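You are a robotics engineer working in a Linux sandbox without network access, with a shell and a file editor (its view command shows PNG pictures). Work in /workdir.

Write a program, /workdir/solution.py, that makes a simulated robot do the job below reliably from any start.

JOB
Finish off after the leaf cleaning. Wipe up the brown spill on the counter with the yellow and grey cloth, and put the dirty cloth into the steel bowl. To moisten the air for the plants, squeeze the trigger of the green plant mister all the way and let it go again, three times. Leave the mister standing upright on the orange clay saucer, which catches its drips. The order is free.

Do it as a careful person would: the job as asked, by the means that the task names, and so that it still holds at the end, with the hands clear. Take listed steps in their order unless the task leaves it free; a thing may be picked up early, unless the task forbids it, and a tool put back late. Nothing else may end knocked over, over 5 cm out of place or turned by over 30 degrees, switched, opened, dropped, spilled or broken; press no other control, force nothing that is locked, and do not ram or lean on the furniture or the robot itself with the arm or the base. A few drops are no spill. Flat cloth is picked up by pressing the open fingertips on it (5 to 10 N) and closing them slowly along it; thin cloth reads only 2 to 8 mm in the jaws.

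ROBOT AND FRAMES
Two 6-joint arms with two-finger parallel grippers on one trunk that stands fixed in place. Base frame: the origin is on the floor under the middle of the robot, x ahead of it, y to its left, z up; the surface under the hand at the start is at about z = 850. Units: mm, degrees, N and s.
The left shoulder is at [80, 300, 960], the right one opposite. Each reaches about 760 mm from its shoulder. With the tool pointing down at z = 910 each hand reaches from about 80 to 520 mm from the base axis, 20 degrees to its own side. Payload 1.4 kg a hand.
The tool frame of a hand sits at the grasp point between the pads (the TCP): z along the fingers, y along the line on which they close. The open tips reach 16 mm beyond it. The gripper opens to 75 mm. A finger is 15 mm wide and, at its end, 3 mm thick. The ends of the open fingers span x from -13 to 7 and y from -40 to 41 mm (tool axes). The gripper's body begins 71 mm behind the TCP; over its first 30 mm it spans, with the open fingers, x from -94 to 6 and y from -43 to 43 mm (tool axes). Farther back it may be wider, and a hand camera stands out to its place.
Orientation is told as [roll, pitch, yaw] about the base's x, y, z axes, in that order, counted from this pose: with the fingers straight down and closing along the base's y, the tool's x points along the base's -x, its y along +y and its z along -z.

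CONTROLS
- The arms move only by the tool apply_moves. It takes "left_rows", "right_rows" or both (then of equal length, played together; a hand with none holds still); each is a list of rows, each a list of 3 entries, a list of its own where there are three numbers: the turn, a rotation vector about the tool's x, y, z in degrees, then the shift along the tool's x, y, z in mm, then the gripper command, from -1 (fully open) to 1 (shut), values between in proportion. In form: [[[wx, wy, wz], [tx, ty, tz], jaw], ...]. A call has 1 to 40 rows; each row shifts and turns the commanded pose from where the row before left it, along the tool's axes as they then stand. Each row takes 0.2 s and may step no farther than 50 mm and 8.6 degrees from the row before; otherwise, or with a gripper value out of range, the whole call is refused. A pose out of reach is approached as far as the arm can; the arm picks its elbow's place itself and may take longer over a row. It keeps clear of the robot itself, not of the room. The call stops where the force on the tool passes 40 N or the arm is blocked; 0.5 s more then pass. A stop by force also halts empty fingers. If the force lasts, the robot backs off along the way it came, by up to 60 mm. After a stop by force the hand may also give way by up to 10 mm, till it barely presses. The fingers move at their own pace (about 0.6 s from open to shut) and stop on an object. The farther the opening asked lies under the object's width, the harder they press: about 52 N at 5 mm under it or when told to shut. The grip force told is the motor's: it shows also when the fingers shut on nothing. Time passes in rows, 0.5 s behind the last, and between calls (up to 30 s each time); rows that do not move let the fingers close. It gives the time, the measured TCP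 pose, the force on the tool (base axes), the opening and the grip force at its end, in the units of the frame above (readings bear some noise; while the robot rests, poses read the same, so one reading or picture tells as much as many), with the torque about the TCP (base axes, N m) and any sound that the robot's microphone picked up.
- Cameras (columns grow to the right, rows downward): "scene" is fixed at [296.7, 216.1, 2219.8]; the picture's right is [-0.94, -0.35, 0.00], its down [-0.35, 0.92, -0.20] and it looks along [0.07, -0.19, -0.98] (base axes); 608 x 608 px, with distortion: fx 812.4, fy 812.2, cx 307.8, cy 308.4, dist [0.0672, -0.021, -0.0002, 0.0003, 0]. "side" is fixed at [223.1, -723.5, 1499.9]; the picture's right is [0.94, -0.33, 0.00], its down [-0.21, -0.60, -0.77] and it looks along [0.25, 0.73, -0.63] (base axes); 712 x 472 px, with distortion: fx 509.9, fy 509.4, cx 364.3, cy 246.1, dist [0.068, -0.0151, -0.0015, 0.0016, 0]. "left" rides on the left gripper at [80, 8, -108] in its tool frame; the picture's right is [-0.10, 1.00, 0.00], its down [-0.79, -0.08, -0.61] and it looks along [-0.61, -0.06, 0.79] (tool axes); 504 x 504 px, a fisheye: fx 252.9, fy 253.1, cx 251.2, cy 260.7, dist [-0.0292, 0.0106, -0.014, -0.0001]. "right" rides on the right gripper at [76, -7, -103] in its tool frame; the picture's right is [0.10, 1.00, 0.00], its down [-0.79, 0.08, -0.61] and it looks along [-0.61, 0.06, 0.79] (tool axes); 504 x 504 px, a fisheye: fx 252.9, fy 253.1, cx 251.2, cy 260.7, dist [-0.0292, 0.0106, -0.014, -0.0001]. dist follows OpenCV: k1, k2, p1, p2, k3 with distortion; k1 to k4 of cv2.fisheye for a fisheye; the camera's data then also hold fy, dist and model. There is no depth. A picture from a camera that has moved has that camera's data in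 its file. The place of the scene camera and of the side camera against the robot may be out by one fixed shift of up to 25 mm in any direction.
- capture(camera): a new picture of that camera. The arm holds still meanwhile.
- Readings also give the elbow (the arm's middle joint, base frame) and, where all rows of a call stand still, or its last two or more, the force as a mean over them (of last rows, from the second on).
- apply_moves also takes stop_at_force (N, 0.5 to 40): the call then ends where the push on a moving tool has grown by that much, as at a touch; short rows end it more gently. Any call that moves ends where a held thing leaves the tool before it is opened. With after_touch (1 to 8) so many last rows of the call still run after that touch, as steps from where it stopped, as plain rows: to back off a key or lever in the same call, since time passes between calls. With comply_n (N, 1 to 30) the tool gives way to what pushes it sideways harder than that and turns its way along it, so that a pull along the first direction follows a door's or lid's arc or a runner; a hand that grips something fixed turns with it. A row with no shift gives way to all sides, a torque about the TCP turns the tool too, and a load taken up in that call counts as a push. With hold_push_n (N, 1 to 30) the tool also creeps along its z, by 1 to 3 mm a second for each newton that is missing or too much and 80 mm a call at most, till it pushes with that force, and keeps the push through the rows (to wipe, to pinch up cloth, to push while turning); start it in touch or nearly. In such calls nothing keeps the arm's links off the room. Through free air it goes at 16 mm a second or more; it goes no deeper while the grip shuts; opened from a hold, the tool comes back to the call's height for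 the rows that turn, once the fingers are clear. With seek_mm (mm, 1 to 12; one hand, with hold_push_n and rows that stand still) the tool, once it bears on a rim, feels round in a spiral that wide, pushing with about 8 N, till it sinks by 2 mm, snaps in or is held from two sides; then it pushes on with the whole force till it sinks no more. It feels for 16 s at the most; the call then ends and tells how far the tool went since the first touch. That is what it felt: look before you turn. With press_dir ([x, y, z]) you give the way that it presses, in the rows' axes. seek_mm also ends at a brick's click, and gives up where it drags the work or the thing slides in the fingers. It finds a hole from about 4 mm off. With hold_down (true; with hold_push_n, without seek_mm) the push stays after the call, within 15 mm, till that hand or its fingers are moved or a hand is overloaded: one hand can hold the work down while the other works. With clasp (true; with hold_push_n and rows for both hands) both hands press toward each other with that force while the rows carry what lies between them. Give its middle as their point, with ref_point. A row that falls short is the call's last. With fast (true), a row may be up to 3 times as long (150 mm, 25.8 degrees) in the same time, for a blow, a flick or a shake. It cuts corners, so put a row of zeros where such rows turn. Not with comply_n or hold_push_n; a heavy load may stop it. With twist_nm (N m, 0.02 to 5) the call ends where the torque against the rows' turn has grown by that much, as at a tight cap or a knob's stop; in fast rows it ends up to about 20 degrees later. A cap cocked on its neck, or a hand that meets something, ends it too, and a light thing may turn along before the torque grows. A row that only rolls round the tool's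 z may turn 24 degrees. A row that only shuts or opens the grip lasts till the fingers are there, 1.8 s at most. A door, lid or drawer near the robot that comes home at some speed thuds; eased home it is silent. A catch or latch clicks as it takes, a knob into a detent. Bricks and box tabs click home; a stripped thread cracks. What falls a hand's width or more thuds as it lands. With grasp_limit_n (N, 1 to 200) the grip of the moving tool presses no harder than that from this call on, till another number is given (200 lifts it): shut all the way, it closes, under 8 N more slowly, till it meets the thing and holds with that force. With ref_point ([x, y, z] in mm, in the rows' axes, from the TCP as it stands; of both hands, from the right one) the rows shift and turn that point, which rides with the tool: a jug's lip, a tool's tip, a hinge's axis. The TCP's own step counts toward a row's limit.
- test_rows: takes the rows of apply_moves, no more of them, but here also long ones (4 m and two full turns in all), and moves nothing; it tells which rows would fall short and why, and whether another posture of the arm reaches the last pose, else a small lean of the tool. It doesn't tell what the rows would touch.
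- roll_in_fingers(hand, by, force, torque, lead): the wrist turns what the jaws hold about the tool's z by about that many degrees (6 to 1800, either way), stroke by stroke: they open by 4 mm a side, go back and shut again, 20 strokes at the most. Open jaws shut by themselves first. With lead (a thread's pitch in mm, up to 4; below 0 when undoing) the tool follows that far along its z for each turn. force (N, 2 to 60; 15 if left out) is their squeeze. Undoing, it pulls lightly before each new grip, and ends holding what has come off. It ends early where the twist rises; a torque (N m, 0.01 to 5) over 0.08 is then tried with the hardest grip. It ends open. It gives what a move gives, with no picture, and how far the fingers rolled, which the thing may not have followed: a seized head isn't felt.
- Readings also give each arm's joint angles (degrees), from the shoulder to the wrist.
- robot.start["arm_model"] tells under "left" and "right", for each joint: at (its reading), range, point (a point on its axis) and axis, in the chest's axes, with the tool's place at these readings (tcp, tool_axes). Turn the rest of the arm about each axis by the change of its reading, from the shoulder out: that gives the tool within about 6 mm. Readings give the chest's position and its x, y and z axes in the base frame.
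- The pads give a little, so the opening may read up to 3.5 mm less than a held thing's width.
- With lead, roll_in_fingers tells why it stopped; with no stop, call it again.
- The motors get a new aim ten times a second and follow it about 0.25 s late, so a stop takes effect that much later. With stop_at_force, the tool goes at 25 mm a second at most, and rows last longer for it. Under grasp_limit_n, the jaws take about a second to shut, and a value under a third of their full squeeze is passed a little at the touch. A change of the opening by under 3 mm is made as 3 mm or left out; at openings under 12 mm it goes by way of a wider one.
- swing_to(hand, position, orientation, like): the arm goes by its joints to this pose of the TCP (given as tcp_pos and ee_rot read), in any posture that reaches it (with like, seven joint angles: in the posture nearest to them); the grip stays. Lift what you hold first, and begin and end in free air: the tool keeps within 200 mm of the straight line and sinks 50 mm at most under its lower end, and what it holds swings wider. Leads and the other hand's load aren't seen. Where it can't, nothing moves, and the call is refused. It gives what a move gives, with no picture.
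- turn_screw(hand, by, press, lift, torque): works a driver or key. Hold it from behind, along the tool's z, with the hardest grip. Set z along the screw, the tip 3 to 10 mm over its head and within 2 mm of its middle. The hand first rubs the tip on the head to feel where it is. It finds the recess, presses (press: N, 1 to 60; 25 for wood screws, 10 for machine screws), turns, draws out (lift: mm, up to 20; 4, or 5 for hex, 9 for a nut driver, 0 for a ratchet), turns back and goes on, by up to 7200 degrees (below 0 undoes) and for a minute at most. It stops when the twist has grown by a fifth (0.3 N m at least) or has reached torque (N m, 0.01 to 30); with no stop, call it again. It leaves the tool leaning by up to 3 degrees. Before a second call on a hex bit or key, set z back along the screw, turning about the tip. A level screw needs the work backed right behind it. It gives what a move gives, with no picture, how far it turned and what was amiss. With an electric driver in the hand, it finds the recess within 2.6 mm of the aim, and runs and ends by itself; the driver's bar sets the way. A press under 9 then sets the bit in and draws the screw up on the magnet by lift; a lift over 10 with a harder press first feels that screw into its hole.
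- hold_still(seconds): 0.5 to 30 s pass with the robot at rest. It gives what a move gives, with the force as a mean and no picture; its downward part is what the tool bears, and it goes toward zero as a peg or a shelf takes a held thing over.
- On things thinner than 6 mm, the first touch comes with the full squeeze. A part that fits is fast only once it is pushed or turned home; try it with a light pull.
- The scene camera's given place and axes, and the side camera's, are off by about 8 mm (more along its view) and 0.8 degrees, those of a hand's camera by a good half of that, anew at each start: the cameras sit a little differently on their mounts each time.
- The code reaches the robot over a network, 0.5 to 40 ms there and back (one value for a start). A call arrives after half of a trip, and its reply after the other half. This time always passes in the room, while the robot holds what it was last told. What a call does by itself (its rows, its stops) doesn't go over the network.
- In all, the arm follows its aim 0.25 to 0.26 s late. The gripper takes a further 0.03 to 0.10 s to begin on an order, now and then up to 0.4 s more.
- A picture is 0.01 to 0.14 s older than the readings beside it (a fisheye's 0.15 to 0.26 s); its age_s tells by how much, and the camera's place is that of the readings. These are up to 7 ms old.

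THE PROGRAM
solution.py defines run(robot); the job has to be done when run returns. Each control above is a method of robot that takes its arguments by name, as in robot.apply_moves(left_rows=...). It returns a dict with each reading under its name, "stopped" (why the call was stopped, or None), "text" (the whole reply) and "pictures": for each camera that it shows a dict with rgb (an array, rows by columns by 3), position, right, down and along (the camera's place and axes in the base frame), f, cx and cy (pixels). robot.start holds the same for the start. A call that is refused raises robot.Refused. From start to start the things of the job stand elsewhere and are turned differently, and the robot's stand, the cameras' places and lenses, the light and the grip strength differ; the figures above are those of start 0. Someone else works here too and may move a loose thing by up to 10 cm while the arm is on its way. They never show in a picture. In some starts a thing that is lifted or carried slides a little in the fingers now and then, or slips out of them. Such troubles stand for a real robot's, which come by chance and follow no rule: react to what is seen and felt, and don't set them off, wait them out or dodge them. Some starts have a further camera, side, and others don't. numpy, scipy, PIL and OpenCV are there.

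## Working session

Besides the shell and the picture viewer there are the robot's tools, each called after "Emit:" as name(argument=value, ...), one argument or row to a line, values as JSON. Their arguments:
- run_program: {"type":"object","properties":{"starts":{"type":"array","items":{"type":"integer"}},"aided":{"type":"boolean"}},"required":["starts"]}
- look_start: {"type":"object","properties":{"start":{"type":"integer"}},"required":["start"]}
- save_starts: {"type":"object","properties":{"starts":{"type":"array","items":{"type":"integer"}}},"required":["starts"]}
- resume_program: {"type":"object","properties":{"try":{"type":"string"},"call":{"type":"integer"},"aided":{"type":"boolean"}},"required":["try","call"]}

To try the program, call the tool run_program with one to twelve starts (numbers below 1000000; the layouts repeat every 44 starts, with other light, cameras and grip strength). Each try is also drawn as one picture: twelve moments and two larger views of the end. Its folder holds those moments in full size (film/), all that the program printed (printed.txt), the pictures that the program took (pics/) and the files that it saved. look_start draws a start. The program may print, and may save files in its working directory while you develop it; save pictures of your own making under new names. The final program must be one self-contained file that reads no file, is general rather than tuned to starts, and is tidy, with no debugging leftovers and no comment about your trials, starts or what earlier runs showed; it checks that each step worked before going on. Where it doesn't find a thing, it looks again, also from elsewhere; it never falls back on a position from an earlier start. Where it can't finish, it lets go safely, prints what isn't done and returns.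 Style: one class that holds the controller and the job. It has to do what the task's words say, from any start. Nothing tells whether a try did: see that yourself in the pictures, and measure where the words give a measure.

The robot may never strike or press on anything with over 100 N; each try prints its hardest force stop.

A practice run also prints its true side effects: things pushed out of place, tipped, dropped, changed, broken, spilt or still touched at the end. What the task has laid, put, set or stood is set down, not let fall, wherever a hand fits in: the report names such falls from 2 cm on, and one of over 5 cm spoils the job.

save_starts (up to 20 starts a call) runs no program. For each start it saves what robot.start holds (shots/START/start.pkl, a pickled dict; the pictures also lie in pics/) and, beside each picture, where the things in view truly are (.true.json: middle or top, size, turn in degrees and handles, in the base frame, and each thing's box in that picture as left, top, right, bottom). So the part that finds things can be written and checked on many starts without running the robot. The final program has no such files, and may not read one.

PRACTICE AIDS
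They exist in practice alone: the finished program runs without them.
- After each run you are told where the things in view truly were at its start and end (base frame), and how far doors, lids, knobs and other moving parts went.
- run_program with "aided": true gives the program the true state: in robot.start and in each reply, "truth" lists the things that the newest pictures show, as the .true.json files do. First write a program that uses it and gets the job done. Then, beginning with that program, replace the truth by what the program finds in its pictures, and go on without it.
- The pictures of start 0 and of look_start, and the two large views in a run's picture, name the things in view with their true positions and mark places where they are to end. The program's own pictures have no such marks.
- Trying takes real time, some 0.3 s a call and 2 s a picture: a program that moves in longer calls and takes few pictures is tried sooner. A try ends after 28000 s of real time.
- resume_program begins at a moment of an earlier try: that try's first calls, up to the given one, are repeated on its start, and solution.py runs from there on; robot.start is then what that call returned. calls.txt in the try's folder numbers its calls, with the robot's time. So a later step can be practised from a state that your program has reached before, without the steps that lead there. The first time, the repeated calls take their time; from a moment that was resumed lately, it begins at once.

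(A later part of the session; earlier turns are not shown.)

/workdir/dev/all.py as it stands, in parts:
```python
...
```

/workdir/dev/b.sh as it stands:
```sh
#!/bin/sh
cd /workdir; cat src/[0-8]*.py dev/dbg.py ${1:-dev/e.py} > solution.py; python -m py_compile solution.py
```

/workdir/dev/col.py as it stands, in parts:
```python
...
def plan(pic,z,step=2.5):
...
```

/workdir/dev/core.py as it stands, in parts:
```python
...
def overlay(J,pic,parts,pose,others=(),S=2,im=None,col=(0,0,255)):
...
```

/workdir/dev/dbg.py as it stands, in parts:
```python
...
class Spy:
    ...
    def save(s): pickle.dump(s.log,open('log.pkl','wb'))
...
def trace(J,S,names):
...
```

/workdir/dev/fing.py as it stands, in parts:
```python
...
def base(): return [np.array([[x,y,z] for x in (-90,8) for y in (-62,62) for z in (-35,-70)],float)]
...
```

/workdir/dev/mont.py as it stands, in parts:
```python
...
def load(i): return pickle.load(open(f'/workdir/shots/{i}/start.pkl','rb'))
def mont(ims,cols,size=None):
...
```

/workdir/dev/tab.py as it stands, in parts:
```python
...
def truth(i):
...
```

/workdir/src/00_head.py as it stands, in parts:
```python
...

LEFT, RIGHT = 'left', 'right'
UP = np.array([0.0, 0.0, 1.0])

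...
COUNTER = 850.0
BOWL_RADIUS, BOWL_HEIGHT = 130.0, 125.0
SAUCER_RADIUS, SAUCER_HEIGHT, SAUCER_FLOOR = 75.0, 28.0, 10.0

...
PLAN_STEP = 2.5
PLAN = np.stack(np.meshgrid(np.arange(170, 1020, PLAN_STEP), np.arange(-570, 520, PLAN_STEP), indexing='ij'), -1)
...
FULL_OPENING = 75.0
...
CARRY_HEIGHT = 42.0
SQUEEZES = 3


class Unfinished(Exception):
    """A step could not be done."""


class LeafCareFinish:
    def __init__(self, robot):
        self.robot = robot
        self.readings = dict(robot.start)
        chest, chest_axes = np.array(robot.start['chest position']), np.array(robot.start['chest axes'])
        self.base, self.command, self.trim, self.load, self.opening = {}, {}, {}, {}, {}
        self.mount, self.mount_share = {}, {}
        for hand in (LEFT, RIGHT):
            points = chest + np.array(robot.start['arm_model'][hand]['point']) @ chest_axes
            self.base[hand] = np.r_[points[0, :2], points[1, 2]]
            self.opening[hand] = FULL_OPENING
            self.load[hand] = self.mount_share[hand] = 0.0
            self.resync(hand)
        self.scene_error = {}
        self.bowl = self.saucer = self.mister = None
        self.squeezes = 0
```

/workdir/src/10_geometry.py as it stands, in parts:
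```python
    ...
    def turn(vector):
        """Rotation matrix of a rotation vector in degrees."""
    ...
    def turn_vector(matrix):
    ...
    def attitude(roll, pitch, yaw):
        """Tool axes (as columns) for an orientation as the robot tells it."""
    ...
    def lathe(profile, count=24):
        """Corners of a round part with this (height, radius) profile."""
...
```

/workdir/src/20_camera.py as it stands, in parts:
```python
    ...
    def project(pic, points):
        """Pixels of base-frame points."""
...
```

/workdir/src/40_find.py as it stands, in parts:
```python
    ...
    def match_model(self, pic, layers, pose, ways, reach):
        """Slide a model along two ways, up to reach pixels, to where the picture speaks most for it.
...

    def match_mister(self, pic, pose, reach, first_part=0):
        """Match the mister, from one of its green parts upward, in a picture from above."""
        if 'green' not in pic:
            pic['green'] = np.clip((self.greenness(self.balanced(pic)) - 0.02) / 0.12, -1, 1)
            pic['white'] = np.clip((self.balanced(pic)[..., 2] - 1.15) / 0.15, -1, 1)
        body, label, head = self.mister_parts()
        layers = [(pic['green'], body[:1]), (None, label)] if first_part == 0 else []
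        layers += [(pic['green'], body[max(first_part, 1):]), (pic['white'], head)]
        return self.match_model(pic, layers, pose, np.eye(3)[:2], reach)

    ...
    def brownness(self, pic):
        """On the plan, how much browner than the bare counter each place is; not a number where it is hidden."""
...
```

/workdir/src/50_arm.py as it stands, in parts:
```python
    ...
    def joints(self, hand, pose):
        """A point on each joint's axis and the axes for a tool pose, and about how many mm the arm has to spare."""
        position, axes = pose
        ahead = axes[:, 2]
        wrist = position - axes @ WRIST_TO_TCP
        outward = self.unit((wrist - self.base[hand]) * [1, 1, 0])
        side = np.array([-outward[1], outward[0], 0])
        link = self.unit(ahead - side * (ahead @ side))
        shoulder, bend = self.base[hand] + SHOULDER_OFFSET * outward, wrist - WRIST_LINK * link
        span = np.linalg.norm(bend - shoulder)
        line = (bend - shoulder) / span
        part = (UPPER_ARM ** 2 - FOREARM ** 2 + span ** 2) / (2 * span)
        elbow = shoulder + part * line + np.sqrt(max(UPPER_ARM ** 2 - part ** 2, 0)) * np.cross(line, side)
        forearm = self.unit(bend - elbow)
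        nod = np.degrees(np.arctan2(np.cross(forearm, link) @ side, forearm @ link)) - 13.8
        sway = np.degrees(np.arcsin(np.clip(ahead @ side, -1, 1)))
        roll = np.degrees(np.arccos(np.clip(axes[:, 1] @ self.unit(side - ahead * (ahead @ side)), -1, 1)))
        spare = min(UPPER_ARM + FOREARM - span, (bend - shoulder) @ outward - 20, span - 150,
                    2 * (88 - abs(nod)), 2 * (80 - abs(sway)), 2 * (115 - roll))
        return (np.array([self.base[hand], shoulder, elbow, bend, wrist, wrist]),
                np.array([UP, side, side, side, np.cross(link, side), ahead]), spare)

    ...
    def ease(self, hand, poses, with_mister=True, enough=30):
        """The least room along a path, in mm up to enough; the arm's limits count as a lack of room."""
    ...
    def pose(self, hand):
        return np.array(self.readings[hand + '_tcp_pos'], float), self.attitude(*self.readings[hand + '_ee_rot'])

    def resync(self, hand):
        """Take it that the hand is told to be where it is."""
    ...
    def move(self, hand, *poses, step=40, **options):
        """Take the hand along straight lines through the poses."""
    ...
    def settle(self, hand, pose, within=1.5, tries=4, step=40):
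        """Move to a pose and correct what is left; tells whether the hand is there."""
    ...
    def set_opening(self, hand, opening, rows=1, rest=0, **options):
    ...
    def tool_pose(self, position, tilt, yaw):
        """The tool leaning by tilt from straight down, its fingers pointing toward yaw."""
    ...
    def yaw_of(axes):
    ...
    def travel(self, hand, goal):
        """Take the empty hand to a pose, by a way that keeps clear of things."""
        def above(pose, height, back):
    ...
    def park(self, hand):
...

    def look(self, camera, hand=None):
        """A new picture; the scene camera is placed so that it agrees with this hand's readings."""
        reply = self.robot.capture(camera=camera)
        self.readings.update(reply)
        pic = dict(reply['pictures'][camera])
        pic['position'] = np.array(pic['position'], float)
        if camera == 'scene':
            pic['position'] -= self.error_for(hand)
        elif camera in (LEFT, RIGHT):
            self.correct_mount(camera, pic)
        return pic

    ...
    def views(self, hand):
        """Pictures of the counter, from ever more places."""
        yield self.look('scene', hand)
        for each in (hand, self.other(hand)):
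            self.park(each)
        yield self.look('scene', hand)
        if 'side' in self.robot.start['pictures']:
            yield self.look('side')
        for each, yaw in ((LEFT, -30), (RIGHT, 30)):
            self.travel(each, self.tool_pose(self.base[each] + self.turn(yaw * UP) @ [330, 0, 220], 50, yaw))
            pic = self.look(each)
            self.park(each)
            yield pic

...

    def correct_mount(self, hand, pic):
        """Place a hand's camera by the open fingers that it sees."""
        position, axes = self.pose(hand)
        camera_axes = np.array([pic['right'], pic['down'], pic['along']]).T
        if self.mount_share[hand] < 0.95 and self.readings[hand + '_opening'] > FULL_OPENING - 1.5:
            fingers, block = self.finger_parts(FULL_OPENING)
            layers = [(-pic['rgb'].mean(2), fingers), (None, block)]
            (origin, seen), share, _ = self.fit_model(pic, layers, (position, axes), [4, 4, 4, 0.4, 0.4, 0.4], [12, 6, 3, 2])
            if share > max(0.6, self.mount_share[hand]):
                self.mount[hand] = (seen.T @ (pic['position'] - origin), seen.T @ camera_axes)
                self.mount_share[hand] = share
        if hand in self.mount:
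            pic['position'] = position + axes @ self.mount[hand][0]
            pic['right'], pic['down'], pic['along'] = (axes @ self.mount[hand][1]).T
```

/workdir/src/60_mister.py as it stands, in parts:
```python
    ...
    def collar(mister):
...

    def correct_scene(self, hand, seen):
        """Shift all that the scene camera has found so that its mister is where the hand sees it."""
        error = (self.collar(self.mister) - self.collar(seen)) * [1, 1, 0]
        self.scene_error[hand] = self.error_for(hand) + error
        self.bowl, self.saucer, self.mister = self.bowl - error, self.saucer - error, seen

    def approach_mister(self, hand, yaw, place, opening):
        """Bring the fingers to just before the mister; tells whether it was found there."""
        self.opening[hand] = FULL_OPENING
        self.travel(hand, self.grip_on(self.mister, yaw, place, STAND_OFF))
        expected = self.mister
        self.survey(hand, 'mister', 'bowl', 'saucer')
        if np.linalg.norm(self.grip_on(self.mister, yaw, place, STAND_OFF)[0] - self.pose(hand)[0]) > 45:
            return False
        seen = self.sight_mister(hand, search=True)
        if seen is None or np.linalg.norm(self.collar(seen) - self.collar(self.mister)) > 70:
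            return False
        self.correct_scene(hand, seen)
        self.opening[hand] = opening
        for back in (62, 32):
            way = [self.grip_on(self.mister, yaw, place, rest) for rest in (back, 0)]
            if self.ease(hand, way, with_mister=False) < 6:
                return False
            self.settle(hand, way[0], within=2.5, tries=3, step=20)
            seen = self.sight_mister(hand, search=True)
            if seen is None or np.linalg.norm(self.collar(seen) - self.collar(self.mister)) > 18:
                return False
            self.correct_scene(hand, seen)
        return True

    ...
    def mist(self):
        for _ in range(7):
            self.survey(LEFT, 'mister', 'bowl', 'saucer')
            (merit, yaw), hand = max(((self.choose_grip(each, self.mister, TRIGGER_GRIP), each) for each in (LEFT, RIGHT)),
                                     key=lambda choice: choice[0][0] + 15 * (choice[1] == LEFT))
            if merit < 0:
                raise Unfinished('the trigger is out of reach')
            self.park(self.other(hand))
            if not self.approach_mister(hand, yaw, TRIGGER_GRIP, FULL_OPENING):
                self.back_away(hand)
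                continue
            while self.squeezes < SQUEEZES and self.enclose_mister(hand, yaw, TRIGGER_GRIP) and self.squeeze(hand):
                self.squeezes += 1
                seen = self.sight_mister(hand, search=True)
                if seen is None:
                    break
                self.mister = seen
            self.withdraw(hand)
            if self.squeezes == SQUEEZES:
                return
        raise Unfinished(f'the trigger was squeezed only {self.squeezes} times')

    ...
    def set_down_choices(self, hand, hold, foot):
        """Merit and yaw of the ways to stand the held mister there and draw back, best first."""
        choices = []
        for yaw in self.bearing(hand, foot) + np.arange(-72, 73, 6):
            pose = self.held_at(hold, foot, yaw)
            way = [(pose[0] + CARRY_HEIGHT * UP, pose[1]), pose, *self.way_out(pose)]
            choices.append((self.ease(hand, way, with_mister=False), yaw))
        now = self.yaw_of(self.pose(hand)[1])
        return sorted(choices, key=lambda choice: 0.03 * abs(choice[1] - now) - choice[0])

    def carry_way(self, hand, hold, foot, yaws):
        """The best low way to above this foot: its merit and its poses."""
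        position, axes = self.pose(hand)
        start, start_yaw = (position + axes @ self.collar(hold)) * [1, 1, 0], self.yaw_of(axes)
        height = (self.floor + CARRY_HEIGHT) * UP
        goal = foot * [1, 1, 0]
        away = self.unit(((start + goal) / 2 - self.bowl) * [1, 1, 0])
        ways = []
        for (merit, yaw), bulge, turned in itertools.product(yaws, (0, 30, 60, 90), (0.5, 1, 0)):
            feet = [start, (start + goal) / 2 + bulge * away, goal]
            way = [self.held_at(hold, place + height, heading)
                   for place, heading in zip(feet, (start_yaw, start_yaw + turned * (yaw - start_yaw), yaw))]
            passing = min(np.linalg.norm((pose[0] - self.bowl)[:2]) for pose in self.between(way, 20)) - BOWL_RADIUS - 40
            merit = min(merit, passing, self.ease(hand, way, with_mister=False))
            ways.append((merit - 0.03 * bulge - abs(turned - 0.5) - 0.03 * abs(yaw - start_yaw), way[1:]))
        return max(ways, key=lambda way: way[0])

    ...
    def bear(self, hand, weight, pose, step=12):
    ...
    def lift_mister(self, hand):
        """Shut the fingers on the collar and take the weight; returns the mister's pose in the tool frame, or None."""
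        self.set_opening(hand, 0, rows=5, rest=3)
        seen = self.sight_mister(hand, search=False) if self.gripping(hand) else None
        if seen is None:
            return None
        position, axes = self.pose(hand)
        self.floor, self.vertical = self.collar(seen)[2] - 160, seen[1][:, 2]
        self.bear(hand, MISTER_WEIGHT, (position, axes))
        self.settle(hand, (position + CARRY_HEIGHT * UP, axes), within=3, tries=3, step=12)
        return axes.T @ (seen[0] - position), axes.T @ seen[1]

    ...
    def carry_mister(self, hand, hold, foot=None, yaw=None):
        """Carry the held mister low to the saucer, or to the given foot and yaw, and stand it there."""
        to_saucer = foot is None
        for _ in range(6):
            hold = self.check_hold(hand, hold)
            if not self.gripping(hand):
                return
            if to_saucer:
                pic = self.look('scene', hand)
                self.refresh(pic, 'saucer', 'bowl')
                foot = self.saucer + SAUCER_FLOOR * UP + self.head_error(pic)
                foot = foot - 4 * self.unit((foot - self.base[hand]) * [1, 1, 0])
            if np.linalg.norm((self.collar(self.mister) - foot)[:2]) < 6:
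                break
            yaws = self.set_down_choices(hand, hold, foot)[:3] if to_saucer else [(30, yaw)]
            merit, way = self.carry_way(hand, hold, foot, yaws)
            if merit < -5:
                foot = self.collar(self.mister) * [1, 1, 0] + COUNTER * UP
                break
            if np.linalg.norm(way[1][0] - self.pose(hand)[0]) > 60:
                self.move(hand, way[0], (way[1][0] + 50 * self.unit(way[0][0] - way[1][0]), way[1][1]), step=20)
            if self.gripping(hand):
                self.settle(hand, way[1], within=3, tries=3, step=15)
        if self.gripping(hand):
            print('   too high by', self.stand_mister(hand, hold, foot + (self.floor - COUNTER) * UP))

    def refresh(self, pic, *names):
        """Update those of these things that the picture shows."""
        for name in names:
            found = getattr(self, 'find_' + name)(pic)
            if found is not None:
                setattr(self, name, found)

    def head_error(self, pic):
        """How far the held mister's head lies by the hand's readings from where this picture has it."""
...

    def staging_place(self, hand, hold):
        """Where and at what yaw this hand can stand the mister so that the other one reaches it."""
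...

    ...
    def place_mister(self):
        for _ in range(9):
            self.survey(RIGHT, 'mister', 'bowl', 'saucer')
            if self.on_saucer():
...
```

View /workdir/runs/011_start20/film.png

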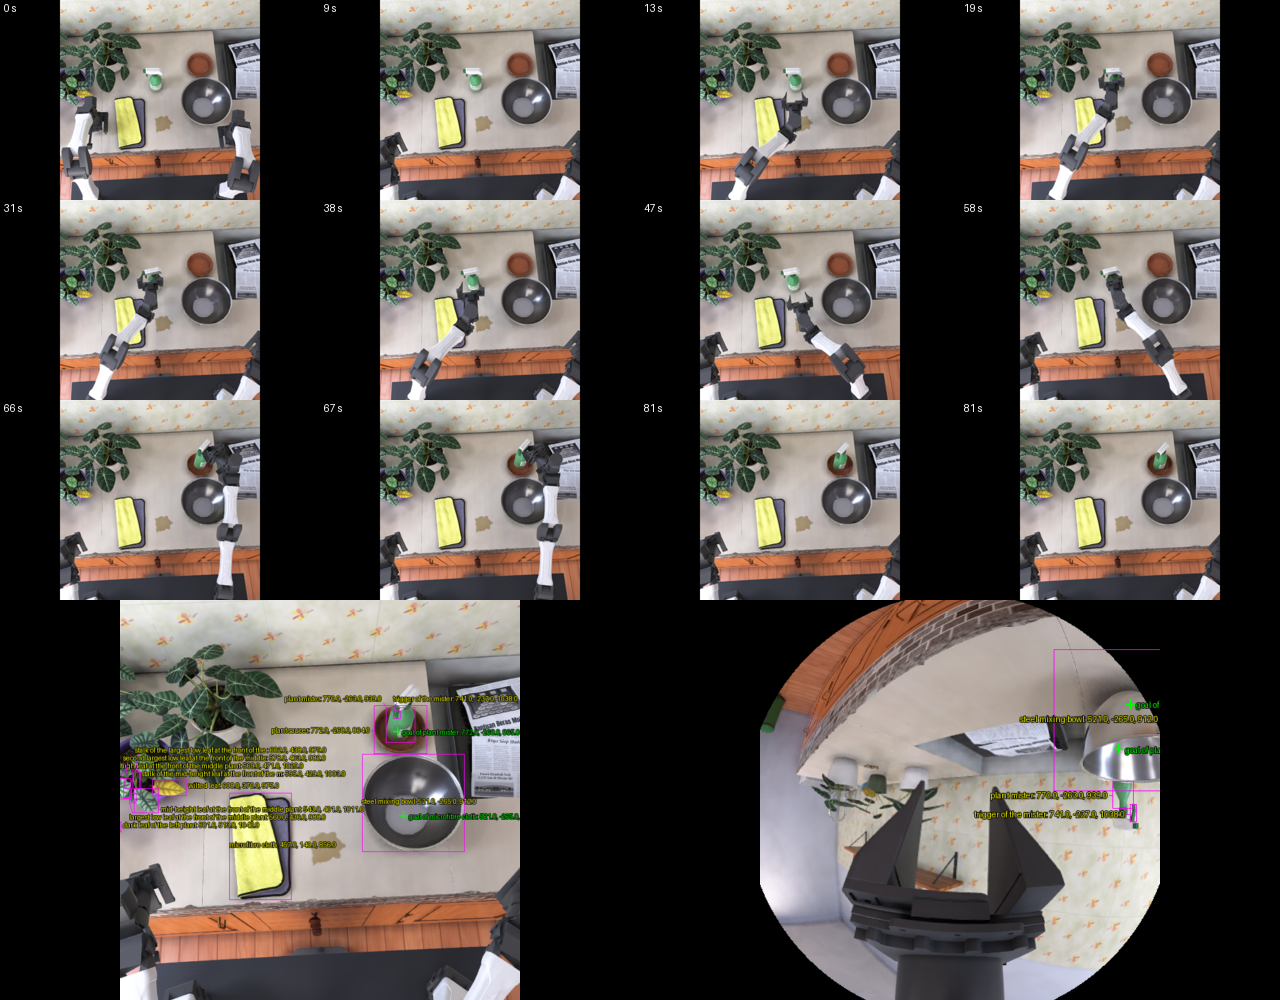

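```bash
cd /workdir; ls runs/011*/pics | grep scene | grep png; python dev/show.py 011 scene 4 3 11 0.66
```

```text
000_scene.png
006_scene.png
007_scene.png
009_scene.png
037_scene.png
041_scene.png
061_scene.png
068_scene.png
079_scene.png
```

View /workdir/dev/m.png

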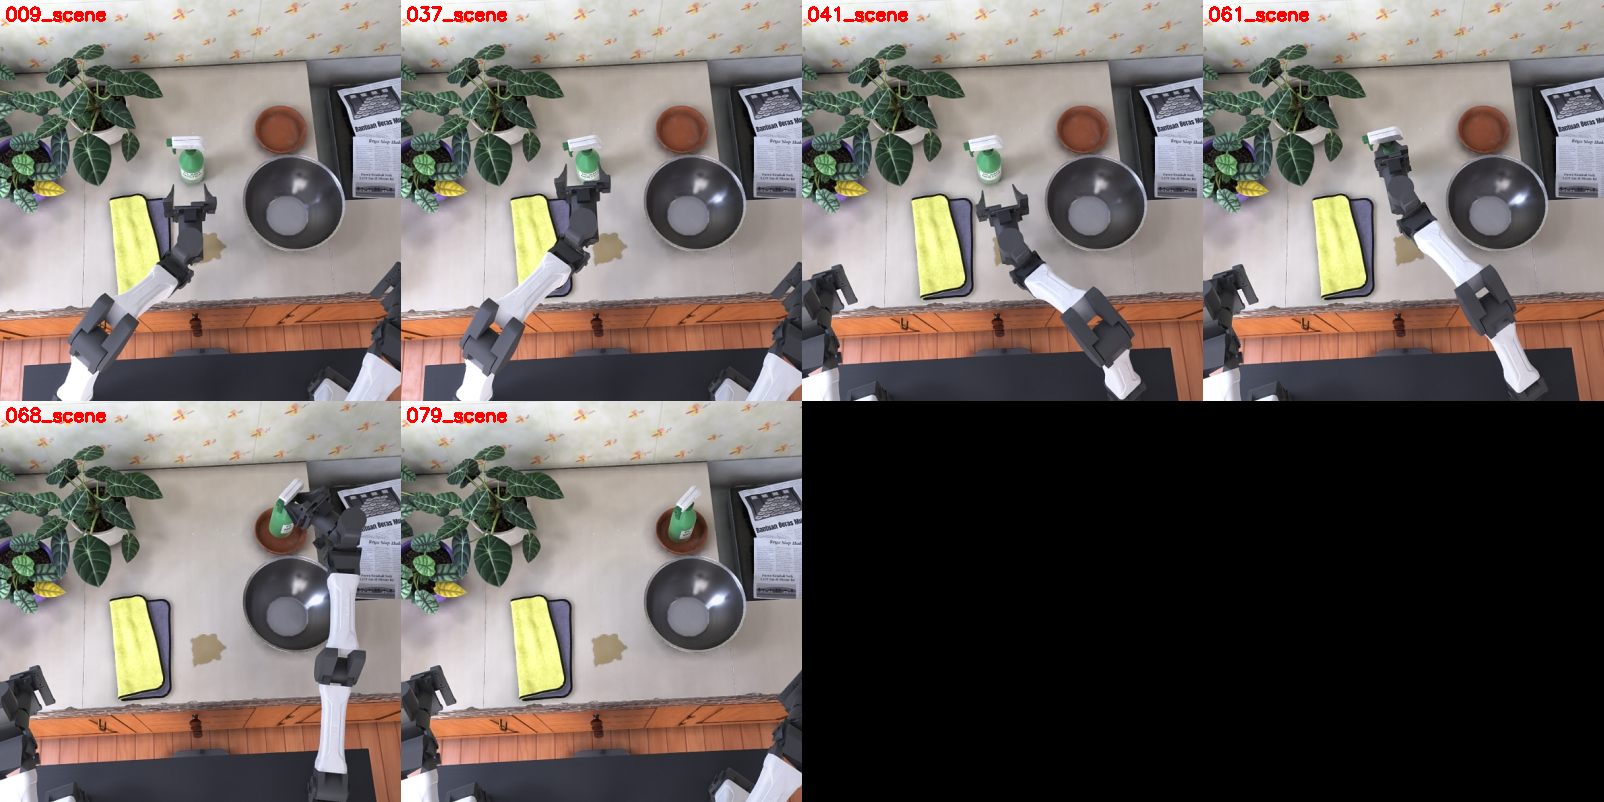

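```bash
cd /workdir; cat > dev/t.py <<'E'
exec(open('/workdir/dev/core.py').read())
J=LeafCareFinish.__new__(LeafCareFinish)
ims=[]
for i in (2,3,12,20):
    s=load(i); T=truth(i)
    for cam in ('side','right'):
        p=s['pictures'][cam]; b=np.r_[T['steel mixing bowl']['centre'][:2],850.]; sa=np.r_[T['plant saucer']['centre'][:2],850.]
        hs=np.array([0,8,20,40,70,100,125.]); part=J.lathe([(h,np.sqrt(130**2-(0.95*(125-h))**2)) for h in hs],48)
        im=overlay(J,p,[part],(b,np.eye(3)),S=1); overlay(J,p,[J.lathe([(9,55),(9.5,55)],48)],(sa,np.eye(3)),S=1,im=im,col=(255,255,0))
        if cam=='side':
            u=J.project(p,(b+sa)/2).astype(int); x=max(0,u[0]-190); y=max(0,min(u[1]-160,im.shape[0]-300)); ims.append(im[y:y+300,x:x+380])
        elif i in (2,3,12): ims.append(im[:300,124:])
cv2.imwrite('/workdir/dev/m.png',mont(ims,4))
E
python dev/t.py
```

```text
(no output)
```

View /workdir/dev/m.png

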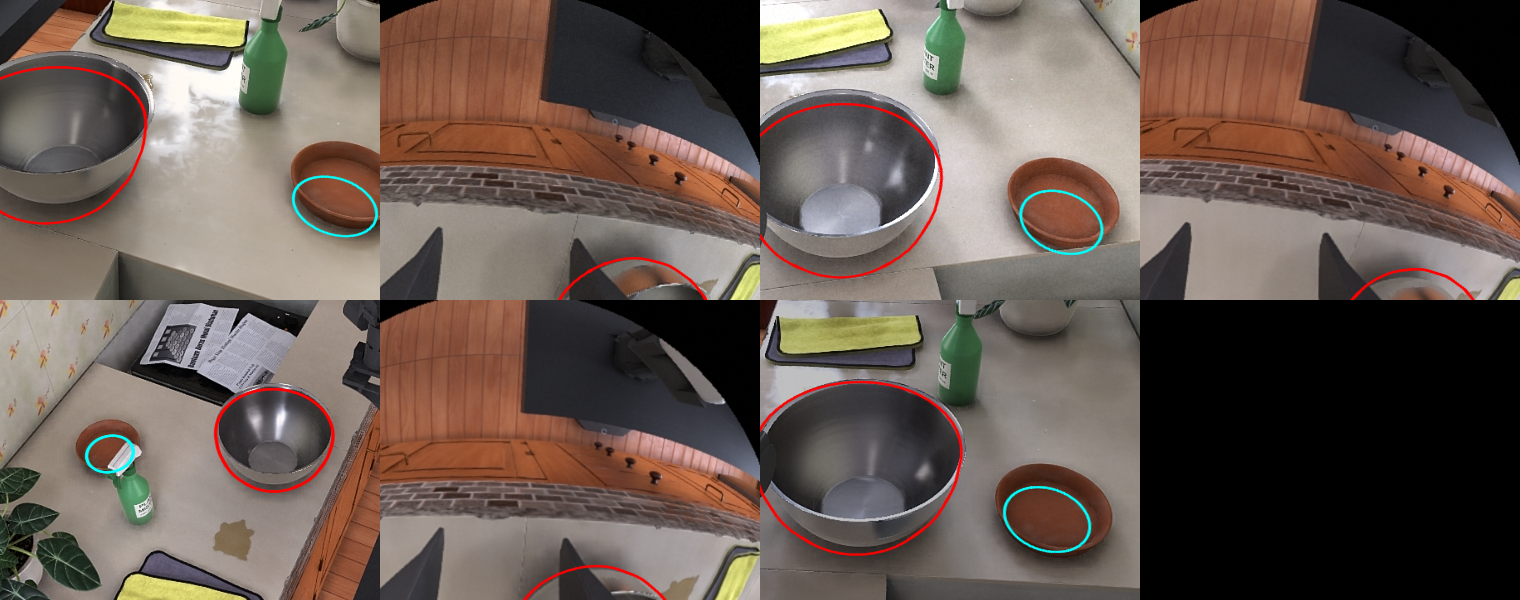

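```bash
cd /workdir; python - <<'E'
s=open('src/00_head.py').read()
a=s.index("    def __init__")
s=s[:a]+'''    def __init__(self, robot):
        self.robot = robot
        self.readings = dict(robot.start)
        chest, chest_axes = np.array(robot.start['chest position']), np.array(robot.start['chest axes'])
        # Places are kept as the scene camera gives them; offset takes a hand's readings into that frame.
        self.offset = {hand: np.zeros(3) for hand in HANDS}
        self.placed = set()
        self.base, self.command, self.trim = {}, {}, {}
        self.load = dict.fromkeys(HANDS, 0.0)
        self.opening = dict.fromkeys(HANDS, FULL_OPENING)
        self.mount, self.mount_share = {}, dict.fromkeys(HANDS, 0.0)
        for hand in HANDS:
            points = chest + np.array(robot.start['arm_model'][hand]['point']) @ chest_axes
            self.base[hand] = np.r_[points[0, :2], points[1, 2]]
            self.resync(hand)
        self.bowl = self.saucer = self.mister = self.cloth = self.spill = None
        self.squeezes = 0

'''
s=s.replace("LEFT, RIGHT = 'left', 'right'","HANDS = LEFT, RIGHT = 'left', 'right'")
s=s.replace("UP = np.array([0.0, 0.0, 1.0])","UP, LEVEL = np.array([0.0, 0.0, 1.0]), np.array([1.0, 1.0, 0.0])")
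s=s.replace("75.0, 28.0, 10.0","75.0, 28.0, 8.0")
s=s.replace('''SQUEEZES = 3
''','''SQUEEZES = 3

# Handling the cloth: heights of the TCP over the counter (mm) and forces (N).
CLOTH_TOUCH, CLOTH_HOVER, CLOTH_CLEAR = 20.0, 100.0, 310.0
PINCH_FORCE, WIPE_FORCE = 7.0, 3.5
''')
open('src/00_head.py','w').write(s)

s=open('src/50_arm.py').read()
s=s.replace("        return np.array(self.readings[hand + '_tcp_pos'], float), self.attitude(*self.readings[hand + '_ee_rot'])","        return self.readings[hand + '_tcp_pos'] + self.offset[hand], self.attitude(*self.readings[hand + '_ee_rot'])")
a=s.index("    def look(self"); b=s.index("    def correct_mount")
s=s[:a]+'''    def shift_frame(self, hand, shift):
        """Learn that the hand is that far from where it was thought; the other one is taken to be alike till it is known."""
        self.placed.add(hand)
        for each in HANDS:
            if each == hand or each not in self.placed:
                self.offset[each] = self.offset[each] + shift
                self.base[each] = self.base[each] + shift
                self.command[each] = (self.command[each][0] + shift, self.command[each][1])

    @staticmethod
    def other(hand):
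        return RIGHT if hand == LEFT else LEFT

    # ------------------------------------------------------------------ looking

    def look(self, camera):
        reply = self.robot.capture(camera=camera)
        self.readings.update(reply)
        pic = dict(reply['pictures'][camera])
        pic['position'] = np.array(pic['position'], float)
        if camera in HANDS:
            pic['position'] += self.offset[camera]
            self.correct_mount(camera, pic)
        return pic

    def views(self):
        """Pictures of the counter, from ever more places."""
        yield self.look('scene')
        for hand in HANDS:
            self.park(hand)
        yield self.look('scene')
        if 'side' in self.robot.start['pictures']:
            yield self.look('side')
        for hand, yaw in ((LEFT, -30), (RIGHT, 30)):
            self.travel(hand, self.tool_pose(self.base[hand] + self.turn(yaw * UP) @ [330, 0, 220], 50, yaw))
            pic = self.look(hand)
            self.park(hand)
            yield pic

    def refresh(self, pic, *names):
        """Update those of these things that the picture shows; returns the others."""
        missing = []
        for name in names:
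            found = getattr(self, 'find_' + name)(pic)
            if found is None:
                missing.append(name)
            else:
                setattr(self, name, found)
        return missing

    def survey(self, *names):
        """Find these things anew."""
        for pic in self.views():
            names = self.refresh(pic, *names)
            if not names:
                return
        raise Unfinished('could not find the ' + ' and the '.join(names))

'''+s[b:]
s=s.replace("[1, 1, 0]","LEVEL")
open('src/50_arm.py','w').write(s)

s=open('src/60_mister.py').read()
s=s.replace("[1, 1, 0]","LEVEL")
a=s.index("    def correct_scene"); b=s.index("    def approach_mister")
s=s[:a]+'''    def adopt(self, hand, seen):
        """Set the hand's frame by the mister, which it sees where it is known to stand."""
        shift = self.collar(self.mister) - self.collar(seen)
        self.shift_frame(hand, shift)
        self.mister = seen[0] + shift, seen[1]

'''+s[b:]
s=s.replace("self.correct_scene(hand, seen)","self.adopt(hand, seen)").replace("        expected = self.mister\n","")
s=s.replace("self.survey(hand, ","self.survey(").replace("self.survey(LEFT, ","self.survey(").replace("self.survey(RIGHT, ","self.survey(").replace("self.look('scene', hand)","self.look('scene')")
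s=s.replace("height = (self.floor + CARRY_HEIGHT) * UP","height = (COUNTER + CARRY_HEIGHT) * UP")
s=s.replace("self.floor, self.vertical = self.collar(seen)[2] - 160, seen[1][:, 2]","self.vertical = seen[1][:, 2]")
s=s.replace("foot + (self.floor - COUNTER) * UP","foot")
a=s.index("    def refresh"); b=s.index("    def staging_place")
s=s[:a]+'''    def place_by_head(self, hand, pic):
        """Set the hand's frame by the held mister's head, where this picture from above shows it."""
        axes = self.turn(np.degrees(np.arctan2(self.mister[1][1, 0], self.mister[1][0, 0])) * UP)
        foot = self.collar(self.mister) - 160 * UP
        _, share, pose = self.match_mister(pic, (foot, axes), 12, head_only=True)
        print('   head', '%.2f' % share, pose[0] - foot)
        if share > 0.4:
            self.shift_frame(hand, pose[0] - foot)
            self.mister = self.mister[0] + pose[0] - foot, self.mister[1]

'''+s[b:]
s=s.replace('''                foot = self.saucer + SAUCER_FLOOR * UP + self.head_error(pic)
''','''                self.place_by_head(hand, pic)
                foot = self.saucer + SAUCER_FLOOR * UP
''')
s=s.replace('''            yaws = self.set_down_choices(hand, hold, foot)[:3] if to_saucer else [(30, yaw)]
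''','''            yaws = self.set_down_choices(hand, hold, foot) if to_saucer else [(30, yaw)]
''')
s=s.replace('''        return sorted(choices, key=lambda choice: 0.03 * abs(choice[1] - now) - choice[0])
''','''        choices = [min(group, key=lambda choice: 0.05 * abs(choice[1] - now) - choice[0])
                   for group in (choices[first:first + 5] for first in range(0, len(choices), 5))]
        return [choice for choice in sorted(choices, reverse=True) if choice[0] >= max(choices)[0] - 20]
''')
open('src/60_mister.py','w').write(s)
s=open('src/40_find.py').read()
s=s.replace('''first_part=0):
        """Match the mister, from one of its green parts upward, in a picture from above."""''','''head_only=False):
        """Match the mister, or just its head and nozzle, in a picture from above."""''')
s=s.replace('''        layers = [(pic['green'], body[:1]), (None, label)] if first_part == 0 else []
        layers += [(pic['green'], body[max(first_part, 1):]), (pic['white'], head)]
        return self.match_model(pic, layers, pose, np.eye(3)[:2], reach)''','''        layers = [(pic['green'], body[:1]), (None, label), (pic['green'], body[1:-1]),
                  (pic['green'], body[-1:]), (pic['white'], head)]
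        return self.match_model(pic, layers[3:] if head_only else layers, pose, np.eye(3)[:2], reach)''')
open('src/40_find.py','w').write(s)
E
cat > src/70_cloth.py <<'E'
    # ---------------------------------------------------------------- the cloth

    def cloth_middle(self):
        return np.r_[self.cloth.mean(0), COUNTER]

    def choose_pinch(self, hand, middle, tilts=(10, 20, 30, 35), near=None):
        """Merit, tilt and yaw of the best pinch there: closing along the cloth's length, and at a yaw near that one."""
        short = np.linalg.eigh(np.cov(self.cloth.T))[1][:, 0]
        across = np.degrees(np.arctan2(short[1], short[0]))
        choices = []
        for tilt, yaw in itertools.product(tilts, self.bearing(hand, middle) + np.arange(-90, 91, 10)):
            way = [self.tool_pose(middle + height * UP, tilt, yaw) for height in (CLOTH_HOVER, CLOTH_TOUCH)]
            skew = abs((yaw - across + 90) % 180 - 90)
            cost = 0.1 * skew + 0.1 * tilt + (0 if near is None else 0.1 * abs(yaw - near))
            choices.append((self.ease(hand, way) - cost, tilt, yaw))
        return max(choices)

    def pinch_cloth(self, hand, **wishes):
        """Press the open fingertips on the cloth's middle and shut them; returns the pose there, or None."""
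        self.opening[hand] = FULL_OPENING
        for _ in range(4):
            middle = self.cloth_middle()
            merit, tilt, yaw = self.choose_pinch(hand, middle, **wishes)
            if merit < -5:
                return None
            self.travel(hand, self.tool_pose(middle + CLOTH_HOVER * UP, tilt, yaw))
            self.refresh(self.look('scene'), 'bowl')
            if self.refresh(self.look(hand), 'cloth'):
                return None
            print('   cloth by hand', self.cloth_middle() - middle, len(self.cloth), merit, tilt, yaw)
            if np.linalg.norm(self.cloth_middle() - middle) < 30:
                break
        position, axes = self.tool_pose(self.cloth_middle() + CLOTH_TOUCH * UP, tilt, yaw)
        self.settle(hand, (position + 25 * UP, axes), within=4, tries=2, step=20)
        self.bear(hand, -PINCH_FORCE / 2, (position, axes), step=7)
        position[2] = self.pose(hand)[0][2]
        self.bear(hand, -PINCH_FORCE, (position, axes), step=7)
        print('   pressed', self.pose(hand)[0] - position, position, self.readings[hand + '_wrist_force'])
        self.set_opening(hand, 0, rows=12, rest=2)
        print('   pinched', self.readings[hand + '_opening'], self.pose(hand)[0] - position)
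        if self.holding_cloth(hand):
            return position, axes
        self.let_go_cloth(hand)
        return None

    def holding_cloth(self, hand):
        return self.readings[hand + '_opening'] > 1.2

    def let_go_cloth(self, hand, rise=CLOTH_HOVER):
        self.trim[hand][:] = 0
        position, axes = self.pose(hand)
        self.bear(hand, 0.0, (position, axes))
        self.set_opening(hand, 50, rows=4, rest=1)
        self.move(hand, (np.r_[position[:2], max(position[2], COUNTER + rise)], axes), step=20)

    def plan_wipe(self, hand):
        """Tilt, yaw and the far ends of three strokes that take the cloth over the whole spill."""
        points = np.c_[PLAN[self.spill], np.full(self.spill.sum(), COUNTER + CLOTH_TOUCH)]
        middle = (points.min(0) + points.max(0)) / 2
        way = middle - self.cloth_middle() if self.wipe_yaw is None else None
        plans = []
        for tilt, yaw in itertools.product((25, 35), range(-120, -29, 10) if hand == LEFT else range(30, 121, 10)):
            ahead, aside = self.turn(yaw * UP).T[:2]
            far = ((points - middle) @ ahead).max()
            ends, lacking = [], 0
            for lane in (0, -25, 25):
                for short in range(0, 121, 10):
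                    end = middle + lane * aside + (far - short) * ahead
                    if self.ease(hand, [self.tool_pose(end, tilt, yaw)]) >= 22:
                        break
                ends.append(end)
                lacking += short / 3
            start = middle - 130 * ahead
            merit = self.ease(hand, [self.tool_pose(start, tilt, yaw)]) - 0.5 * lacking - 0.5 * abs(abs(yaw) - 90)
            plans.append((merit, tilt, yaw, start, ends))
        return max(plans, key=lambda plan: plan[0])

    def drag(self, hand, height, tilt, yaw, *places):
        """Slide the pinched cloth through these places; tells whether it is still held."""
        self.move(hand, *(self.tool_pose([*place[:2], height], tilt, yaw) for place in places), step=20)
        return self.holding_cloth(hand)

    def spill_left(self, pic):
        """How many square mm of the spill's place look brown, and how many are hidden."""
        brown = self.brownness(pic)
        place = ndimage.binary_dilation(self.spill, iterations=4)
        around = ndimage.binary_dilation(self.spill, iterations=16) & ~place & np.isfinite(brown)
        level = np.median(brown[around]) if around.any() else 0.0
        seen = ndimage.binary_erosion(np.isfinite(brown), iterations=2)
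        return ((brown > level + 0.035) & seen & place).sum() * PLAN_STEP ** 2, (self.spill & ~seen).sum() * PLAN_STEP ** 2

    def bowl_way(self, hand):
        """The best way down into the bowl: its merit and its poses."""
        ways = []
        bearing = self.bearing(hand, self.bowl)
        for tilt, shift, low in itertools.product((0, 8, 16, 24, 32), range(-20, 41, 10), (38, 50, 62, 80)):
            place = self.bowl + self.turn(bearing * UP) @ [shift, 0, 0]
            way = [self.tool_pose(self.bowl + CLOTH_CLEAR * UP, 70, bearing), self.tool_pose(place + 200 * UP, 42, bearing),
                   self.tool_pose(place + 130 * UP, max(tilt, 15), bearing), self.tool_pose(place + low * UP, tilt, bearing)]
            ways.append((self.ease(hand, way[-1:], enough=20) - 0.25 * low - 0.05 * abs(shift), way))
        ways = sorted(ways, key=lambda way: -way[0])[:12]
        return max(((merit + self.ease(hand, way, enough=18), way) for merit, way in ways), key=lambda way: way[0])

E
cat > dev/e.py <<'E'
def run(robot):
    S=Spy(robot); J=LeafCareFinish(S); J.wipe_yaw=None
    trace(J,S,'pinch_cloth plan_wipe spill_left bowl_way'.split())
    def cl(): c=S.T['microfibre cloth']; print('   true cloth',c['centre'],c.get('corners'))
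    try:
        J.park(LEFT); J.park(RIGHT); J.survey('cloth','spill','bowl','saucer','mister')
        J.shift_frame(LEFT,(J.mister[0]-S.T['plant mister']['centre'])*LEVEL)
        h=LEFT; merit,tilt,yaw,start,ends=J.plan_wipe(h); print(ends)
        P,R=J.pinch_cloth(h,tilts=(tilt,),near=yaw); J.look('side'); J.look(h)
        J.bear(h,-WIPE_FORCE,(P,R)); a=J.turn(yaw*UP)[:,0]
        for e in ends:
            J.drag(h,P[2],tilt,yaw,start,e); print('end',J.pose(h)[0]-e,J.turn_vector(J.pose(h)[1]@J.attitude(0,-tilt,yaw).T),J.readings[h+'_opening']); J.look('side'); cl()
            J.drag(h,P[2],tilt,yaw,start-50*a); J.spill_left(J.look('scene'))
        J.drag(h,P[2],tilt,yaw,start); J.let_go_cloth(h); J.park(h); J.survey('cloth'); cl()
        h=RIGHT; P,R=J.pinch_cloth(h); yaw=J.yaw_of(R)
        J.bear(h,0.3,(P+40*UP,R)); J.move(h,J.tool_pose(P*LEVEL+(COUNTER+CLOTH_CLEAR)*UP,75,yaw),step=25); J.look('side'); cl(); print(J.readings[h+'_opening'])
        m,way=J.bowl_way(h); J.move(h,way[0],step=25); J.look('side'); J.look('scene'); J.move(h,*way[1:],step=20); J.look('side'); cl(); print(J.pose(h)[0]-way[-1][0],way[-1][0]-J.bowl)
        J.let_go_cloth(h); J.park(h); J.look('scene'); cl()
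    finally: S.save()
E
dev/b.sh; cat > dev/t.py <<'E'
exec(open('/workdir/dev/core.py').read())
import time
for i in (6,11,35,38):
    class Rb: start=load(i)
    J=LeafCareFinish(Rb); J.wipe_yaw=None; p=Rb.start['pictures']['scene']; J.refresh(p,'cloth','spill','bowl','saucer','mister'); J.shift_frame(LEFT,(J.mister[0]-truth(i)['plant mister']['centre'])*LEVEL)
    t=time.time(); w=J.plan_wipe(LEFT); print(i,w[:4],w[4][0],J.choose_pinch(LEFT,J.cloth_middle(),(w[1],),w[2]),J.choose_pinch(RIGHT,w[3]*LEVEL+850*UP)); m,way=J.bowl_way(RIGHT); print(m,J.ease(RIGHT,way),way[-1][0]-J.bowl,way[-1][1][2,2],time.time()-t)
E
python dev/t.py
```

```text
6 (15.0, 35, -90, array([447.5,  78.8, 870. ])) [447.5 -60.  870. ] (np.float64(25.72610349448149), 35, np.float64(-89.96729302879477)) (np.float64(26.324675741284288), 35, np.float64(95.98572246802799))
28.5 26.44344643882667 [ 0.  0. 38.] -1.0 0.37536025047302246
11 (15.0, 35, -90, array([452.5,  23.8, 870. ])) [ 452.5 -115.   870. ] (np.float64(25.629452058478392), 35, np.float64(-87.23482213358665)) (np.float64(26.698856452746167), 30, np.float64(101.71691488775443))
28.5 26.44344643882667 [ 0.  0. 38.] -1.0 0.42591428756713867
35 (20.0, 35, -90, array([485. , 168.8, 870. ])) [485.   12.5 870. ] (np.float64(25.358568794310152), 35, np.float64(-86.48788858951507)) (np.float64(-46.118875230854044), 35, np.float64(68.66298937256754))
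28.0 21.177427992306093 [-9.6 -2.9 38. ] -1.0 0.28597402572631836
38 (26.666666666666668, 35, -90, array([455. ,  41.2, 870. ])) [ 455. -135.  870.] (np.float64(25.58315729926857), 35, np.float64(-86.63120385111196)) (np.float64(26.766576967838454), 30, np.float64(101.50265732892971))
22.581179131665593 18.581179131665593 [30.  -1.4 50. ] -0.913545457642601 0.3549199104309082
```

Emit:
run_program(
  starts=[6],
  aided=true,
)

```text
start 6: the program ran to its end; ended at 85 s after 53 calls; force stops 0; side effects: none; picture: runs/012_start6/film.png
truly, at the start (base frame, mm): microfibre cloth middle [457.0, 140.0, 856.0], its own corners [[582.0, 62.0, 853.0], [598.0, 129.0, 858.0], [346.0, 79.0, 859.0], [323.0, 67.0, 854.0]], 57% lying open; steel mixing bowl middle [443.0, -239.0, 912.0], turned -93.0 degrees; trigger of the mister middle [660.0, 29.0, 1030.0], turned to -0.0 degrees (shut 0.0, open 20.0); plant mister middle [660.0, -10.0, 931.0], turned -90.0 degrees; plant saucer middle [785.0, -216.0, 864.0], turned 122.0 degrees; mid-height leaf at the front of the middle plant middle [543.0, 401.0, 1011.0], turned to 0.0 degrees (shut 0.0, open 55.0); low leaf at the front right of the left plant middle [380.0, 559.0, 952.0], turned to 0.5 degrees (shut 0.0, open 55.0); dark leaf of the left plant middle [501.0, 513.0, 1040.0], turned to 0.8 degrees (shut 0.0, open 55.0); largest low leaf at the front of the middle plant middle [560.0, 436.0, 988.0], turned to 0.0 degrees (shut 0.0, open 55.0); wilted leaf middle [608.0, 370.0, 975.0], turned -90.0 degrees; mid-height leaf at the front right of the left pla middle [439.0, 581.0, 1027.0], turned to 0.0 degrees (shut 0.0, open 55.0); high leaf at the front of the middle plant middle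 [569.0, 471.0, 1029.0], turned to 0.1 degrees (shut 0.0, open 55.0); stalk of the mid-height leaf at the front of the m middle [595.0, 429.0, 1003.0], turned to 0.1 degrees (shut 0.0, open -45.0); second largest low leaf at the front of the middle middle [578.0, 463.0, 982.0], turned to -0.0 degrees (shut 0.0, open 55.0); mid-height leaf at the front right of the middle p middle [624.0, 360.0, 1004.0], turned to 0.3 degrees (shut 0.0, open 55.0); stalk of the largest low leaf at the front of the  middle [602.0, 438.0, 979.0], turned to 0.0 degrees (shut 0.0, open -45.0)
truly, at the end (base frame, mm): microfibre cloth middle [428.0, -244.0, 885.0], its own corners [[412.0, -285.0, 859.0], [408.0, -260.0, 859.0], [374.0, -179.0, 897.0], [369.0, -227.0, 878.0]], 19% lying open; steel mixing bowl middle [443.0, -239.0, 912.0], turned -93.0 degrees; trigger of the mister middle [660.0, 29.0, 1030.0], turned to -0.0 degrees (shut 0.0, open 20.0); plant mister middle [660.0, -10.0, 931.0], turned -90.0 degrees; plant saucer middle [785.0, -216.0, 864.0], turned 122.0 degrees; low leaf at the front right of the left plant middle [380.0, 559.0, 952.0], turned to 0.5 degrees (shut 0.0, open 55.0); dark leaf of the left plant middle [501.0, 513.0, 1040.0], turned to 0.8 degrees (shut 0.0, open 55.0); mid-height leaf at the front of the middle plant middle [543.0, 401.0, 1011.0], turned to 0.0 degrees (shut 0.0, open 55.0); mid-height leaf at the front right of the left pla middle [439.0, 581.0, 1027.0], turned to 0.0 degrees (shut 0.0, open 55.0); smaller high leaf at the front of the left plant middle [386.0, 633.0, 1077.0], turned to 0.1 degrees (shut 0.0, open 55.0); high leaf at the front of the middle plant middle [569.0, 471.0, 1029.0], turned to 0.1 degrees (shut 0.0,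 open 55.0); second largest low leaf at the front of the middle middle [578.0, 463.0, 982.0], turned to -0.0 degrees (shut 0.0, open 55.0); wilted leaf middle [608.0, 370.0, 975.0], turned -90.0 degrees; stalk of the mid-height leaf at the front of the m middle [595.0, 429.0, 1003.0], turned to 0.1 degrees (shut 0.0, open -45.0); stalk of the low leaf at the front right of the le middle [472.0, 614.0, 985.0], turned to 0.2 degrees (shut 0.0, open -45.0); stalk of the largest low leaf at the front of the  middle [602.0, 438.0, 979.0], turned to 0.0 degrees (shut 0.0, open -45.0)
truly, parts that move: trigger of the mister turns from 0 (shut) to 20 (open) degrees: -0 at the start, -0 to -0 on the way, -0 at the end; mid-height leaf at the front of the middle plant turns from 0 (shut) to 55 (open) degrees: 0 at the start, 0 to 0 on the way, 0 at the end; low leaf at the front right of the left plant turns from 0 (shut) to 55 (open) degrees: 0.5 at the start, 0.5 to 0.5 on the way, 0.5 at the end; dark leaf of the left plant turns from 0 (shut) to 55 (open) degrees: 0.8 at the start, 0.8 to 0.8 on the way, 0.8 at the end; largest low leaf at the front of the middle plant turns from 0 (shut) to 55 (open) degrees: 0 at the start, 0 to 0 on the way, 0 at the end; mid-height leaf at the front right of the left pla turns from 0 (shut) to 55 (open) degrees: 0 at the start, 0 to 0 on the way, 0 at the end; high leaf at the front of the middle plant turns from 0 (shut) to 55 (open) degrees: 0.1 at the start, 0.1 to 0.1 on the way, 0.1 at the end; stalk of the mid-height leaf at the front of the m turns from 0 (shut) to -45 (open) degrees: 0.1 at the start, 0.1 to 0.1 on the way, 0.1 at the end
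#3 plan_wipe left -> (15.0 35 -90 [447.5  80.  870. ])
[array([447.5, -57.5, 870. ]), array([422.5, -57.5, 870. ]), array([472.5, -57.5, 870. ])]
   cloth by hand [-2.9  3.7  0. ] 4801 25.65782290368841 35 -90.2994222792436
   pressed [-2.3  0.3 -0.8] [467.8 150.7 869.6] [-4.2, 2.0, 7.9]
   pinched 7.9 [ 1.5 -2.1 -0.7]
#10 pinch_cloth left -> [467.8 150.7 869.6]/[107.6 107.  -33.9]
end [3.7 5.4 0.8] [ 0.7 -0.7  0.5] 7.9
   true cloth [440.0, -40.0, 861.0] [[560.0, -96.0, 853.0], [506.0, 55.0, 859.0], [370.0, 38.0, 865.0], [321.0, -85.0, 854.0]]
#17 spill_left -> (0.0 0.0)
end [4.7 5.  0.9] [ 0.6 -1.2  0.8] 7.9
   true cloth [416.0, -41.0, 861.0] [[539.0, -93.0, 853.0], [480.0, 55.0, 859.0], [339.0, 34.0, 863.0], [304.0, -93.0, 854.0]]
#21 spill_left -> (0.0 0.0)
end [2.3 6.3 0.7] [ 0.9 -0.1  0.5] 7.9
   true cloth [463.0, -38.0, 861.0] [[580.0, -95.0, 853.0], [532.0, 54.0, 858.0], [401.0, 43.0, 867.0], [340.0, -73.0, 854.0]]
#25 spill_left -> (0.0 0.0)
   true cloth [441.0, 89.0, 858.0] [[572.0, 31.0, 853.0], [537.0, 187.0, 857.0], [314.0, 145.0, 857.0], [319.0, 14.0, 854.0]]
   cloth by hand [-8.7 -3.3  0. ] 4259 24.79456708420558 35 86.42447783731373
   pressed [-1.5 -2.3 -1.5] [445.8  91.4 869.8] [-3.1, -3.5, 8.5]
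   pinched 10.8 [ 0.3  1.9 -2.3]
#39 pinch_cloth right -> [445.8  91.4 869.8]/[-103.5  110.2   32.6]
   true cloth [426.0, 125.0, 1117.0] [[510.0, 170.0, 1122.0], [384.0, 189.0, 1106.0], [367.0, 86.0, 1089.0], [445.0, 53.0, 1078.0]]
10.6
#42 bowl_way right -> (28.5 ([ 451.2 -248.8 1160. ]/[ -8.3 109.8   5.8] [ 451.2 -248.8 1050. ]/[-10.4 137.7   4. ] [ 451.2 -248.8  980. ]/[-12.4 164.6   1.6] [ 451.2 -248.8  888. ]/[  13.5 -179.5   -0. ]))
   true cloth [424.0, -242.0, 880.0] [[488.0, -229.0, 898.0], [379.0, -175.0, 896.0], [383.0, -297.0, 891.0], [485.0, -267.0, 881.0]]
[2.8 0.5 7.7] [ 0.  0. 38.]
   #51 None ['right hand out of reach, approached as far as the arm can: row 2 (row 2: joint 4 at its end (1 is at']
   true cloth [428.0, -244.0, 885.0] [[502.0, -241.0, 904.0], [384.0, -170.0, 896.0], [381.0, -298.0, 890.0], [481.0, -287.0, 875.0]]
```

```bash
cd /workdir; python dev/all.py 012 5 330 'side|scene|left|right'; ls runs/012*/pics | grep png | tr '\n' ' '
```

```text
000_left.png 000_right.png 000_scene.png 000_side.png 004_scene.png 006_scene.png 007_left.png 013_side.png 014_left.png 017_side.png 020_scene.png 022_side.png 025_scene.png 027_side.png 030_scene.png 039_scene.png 042_scene.png 043_right.png 052_side.png 054_side.png 055_scene.png 057_side.png 065_scene.png 
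```

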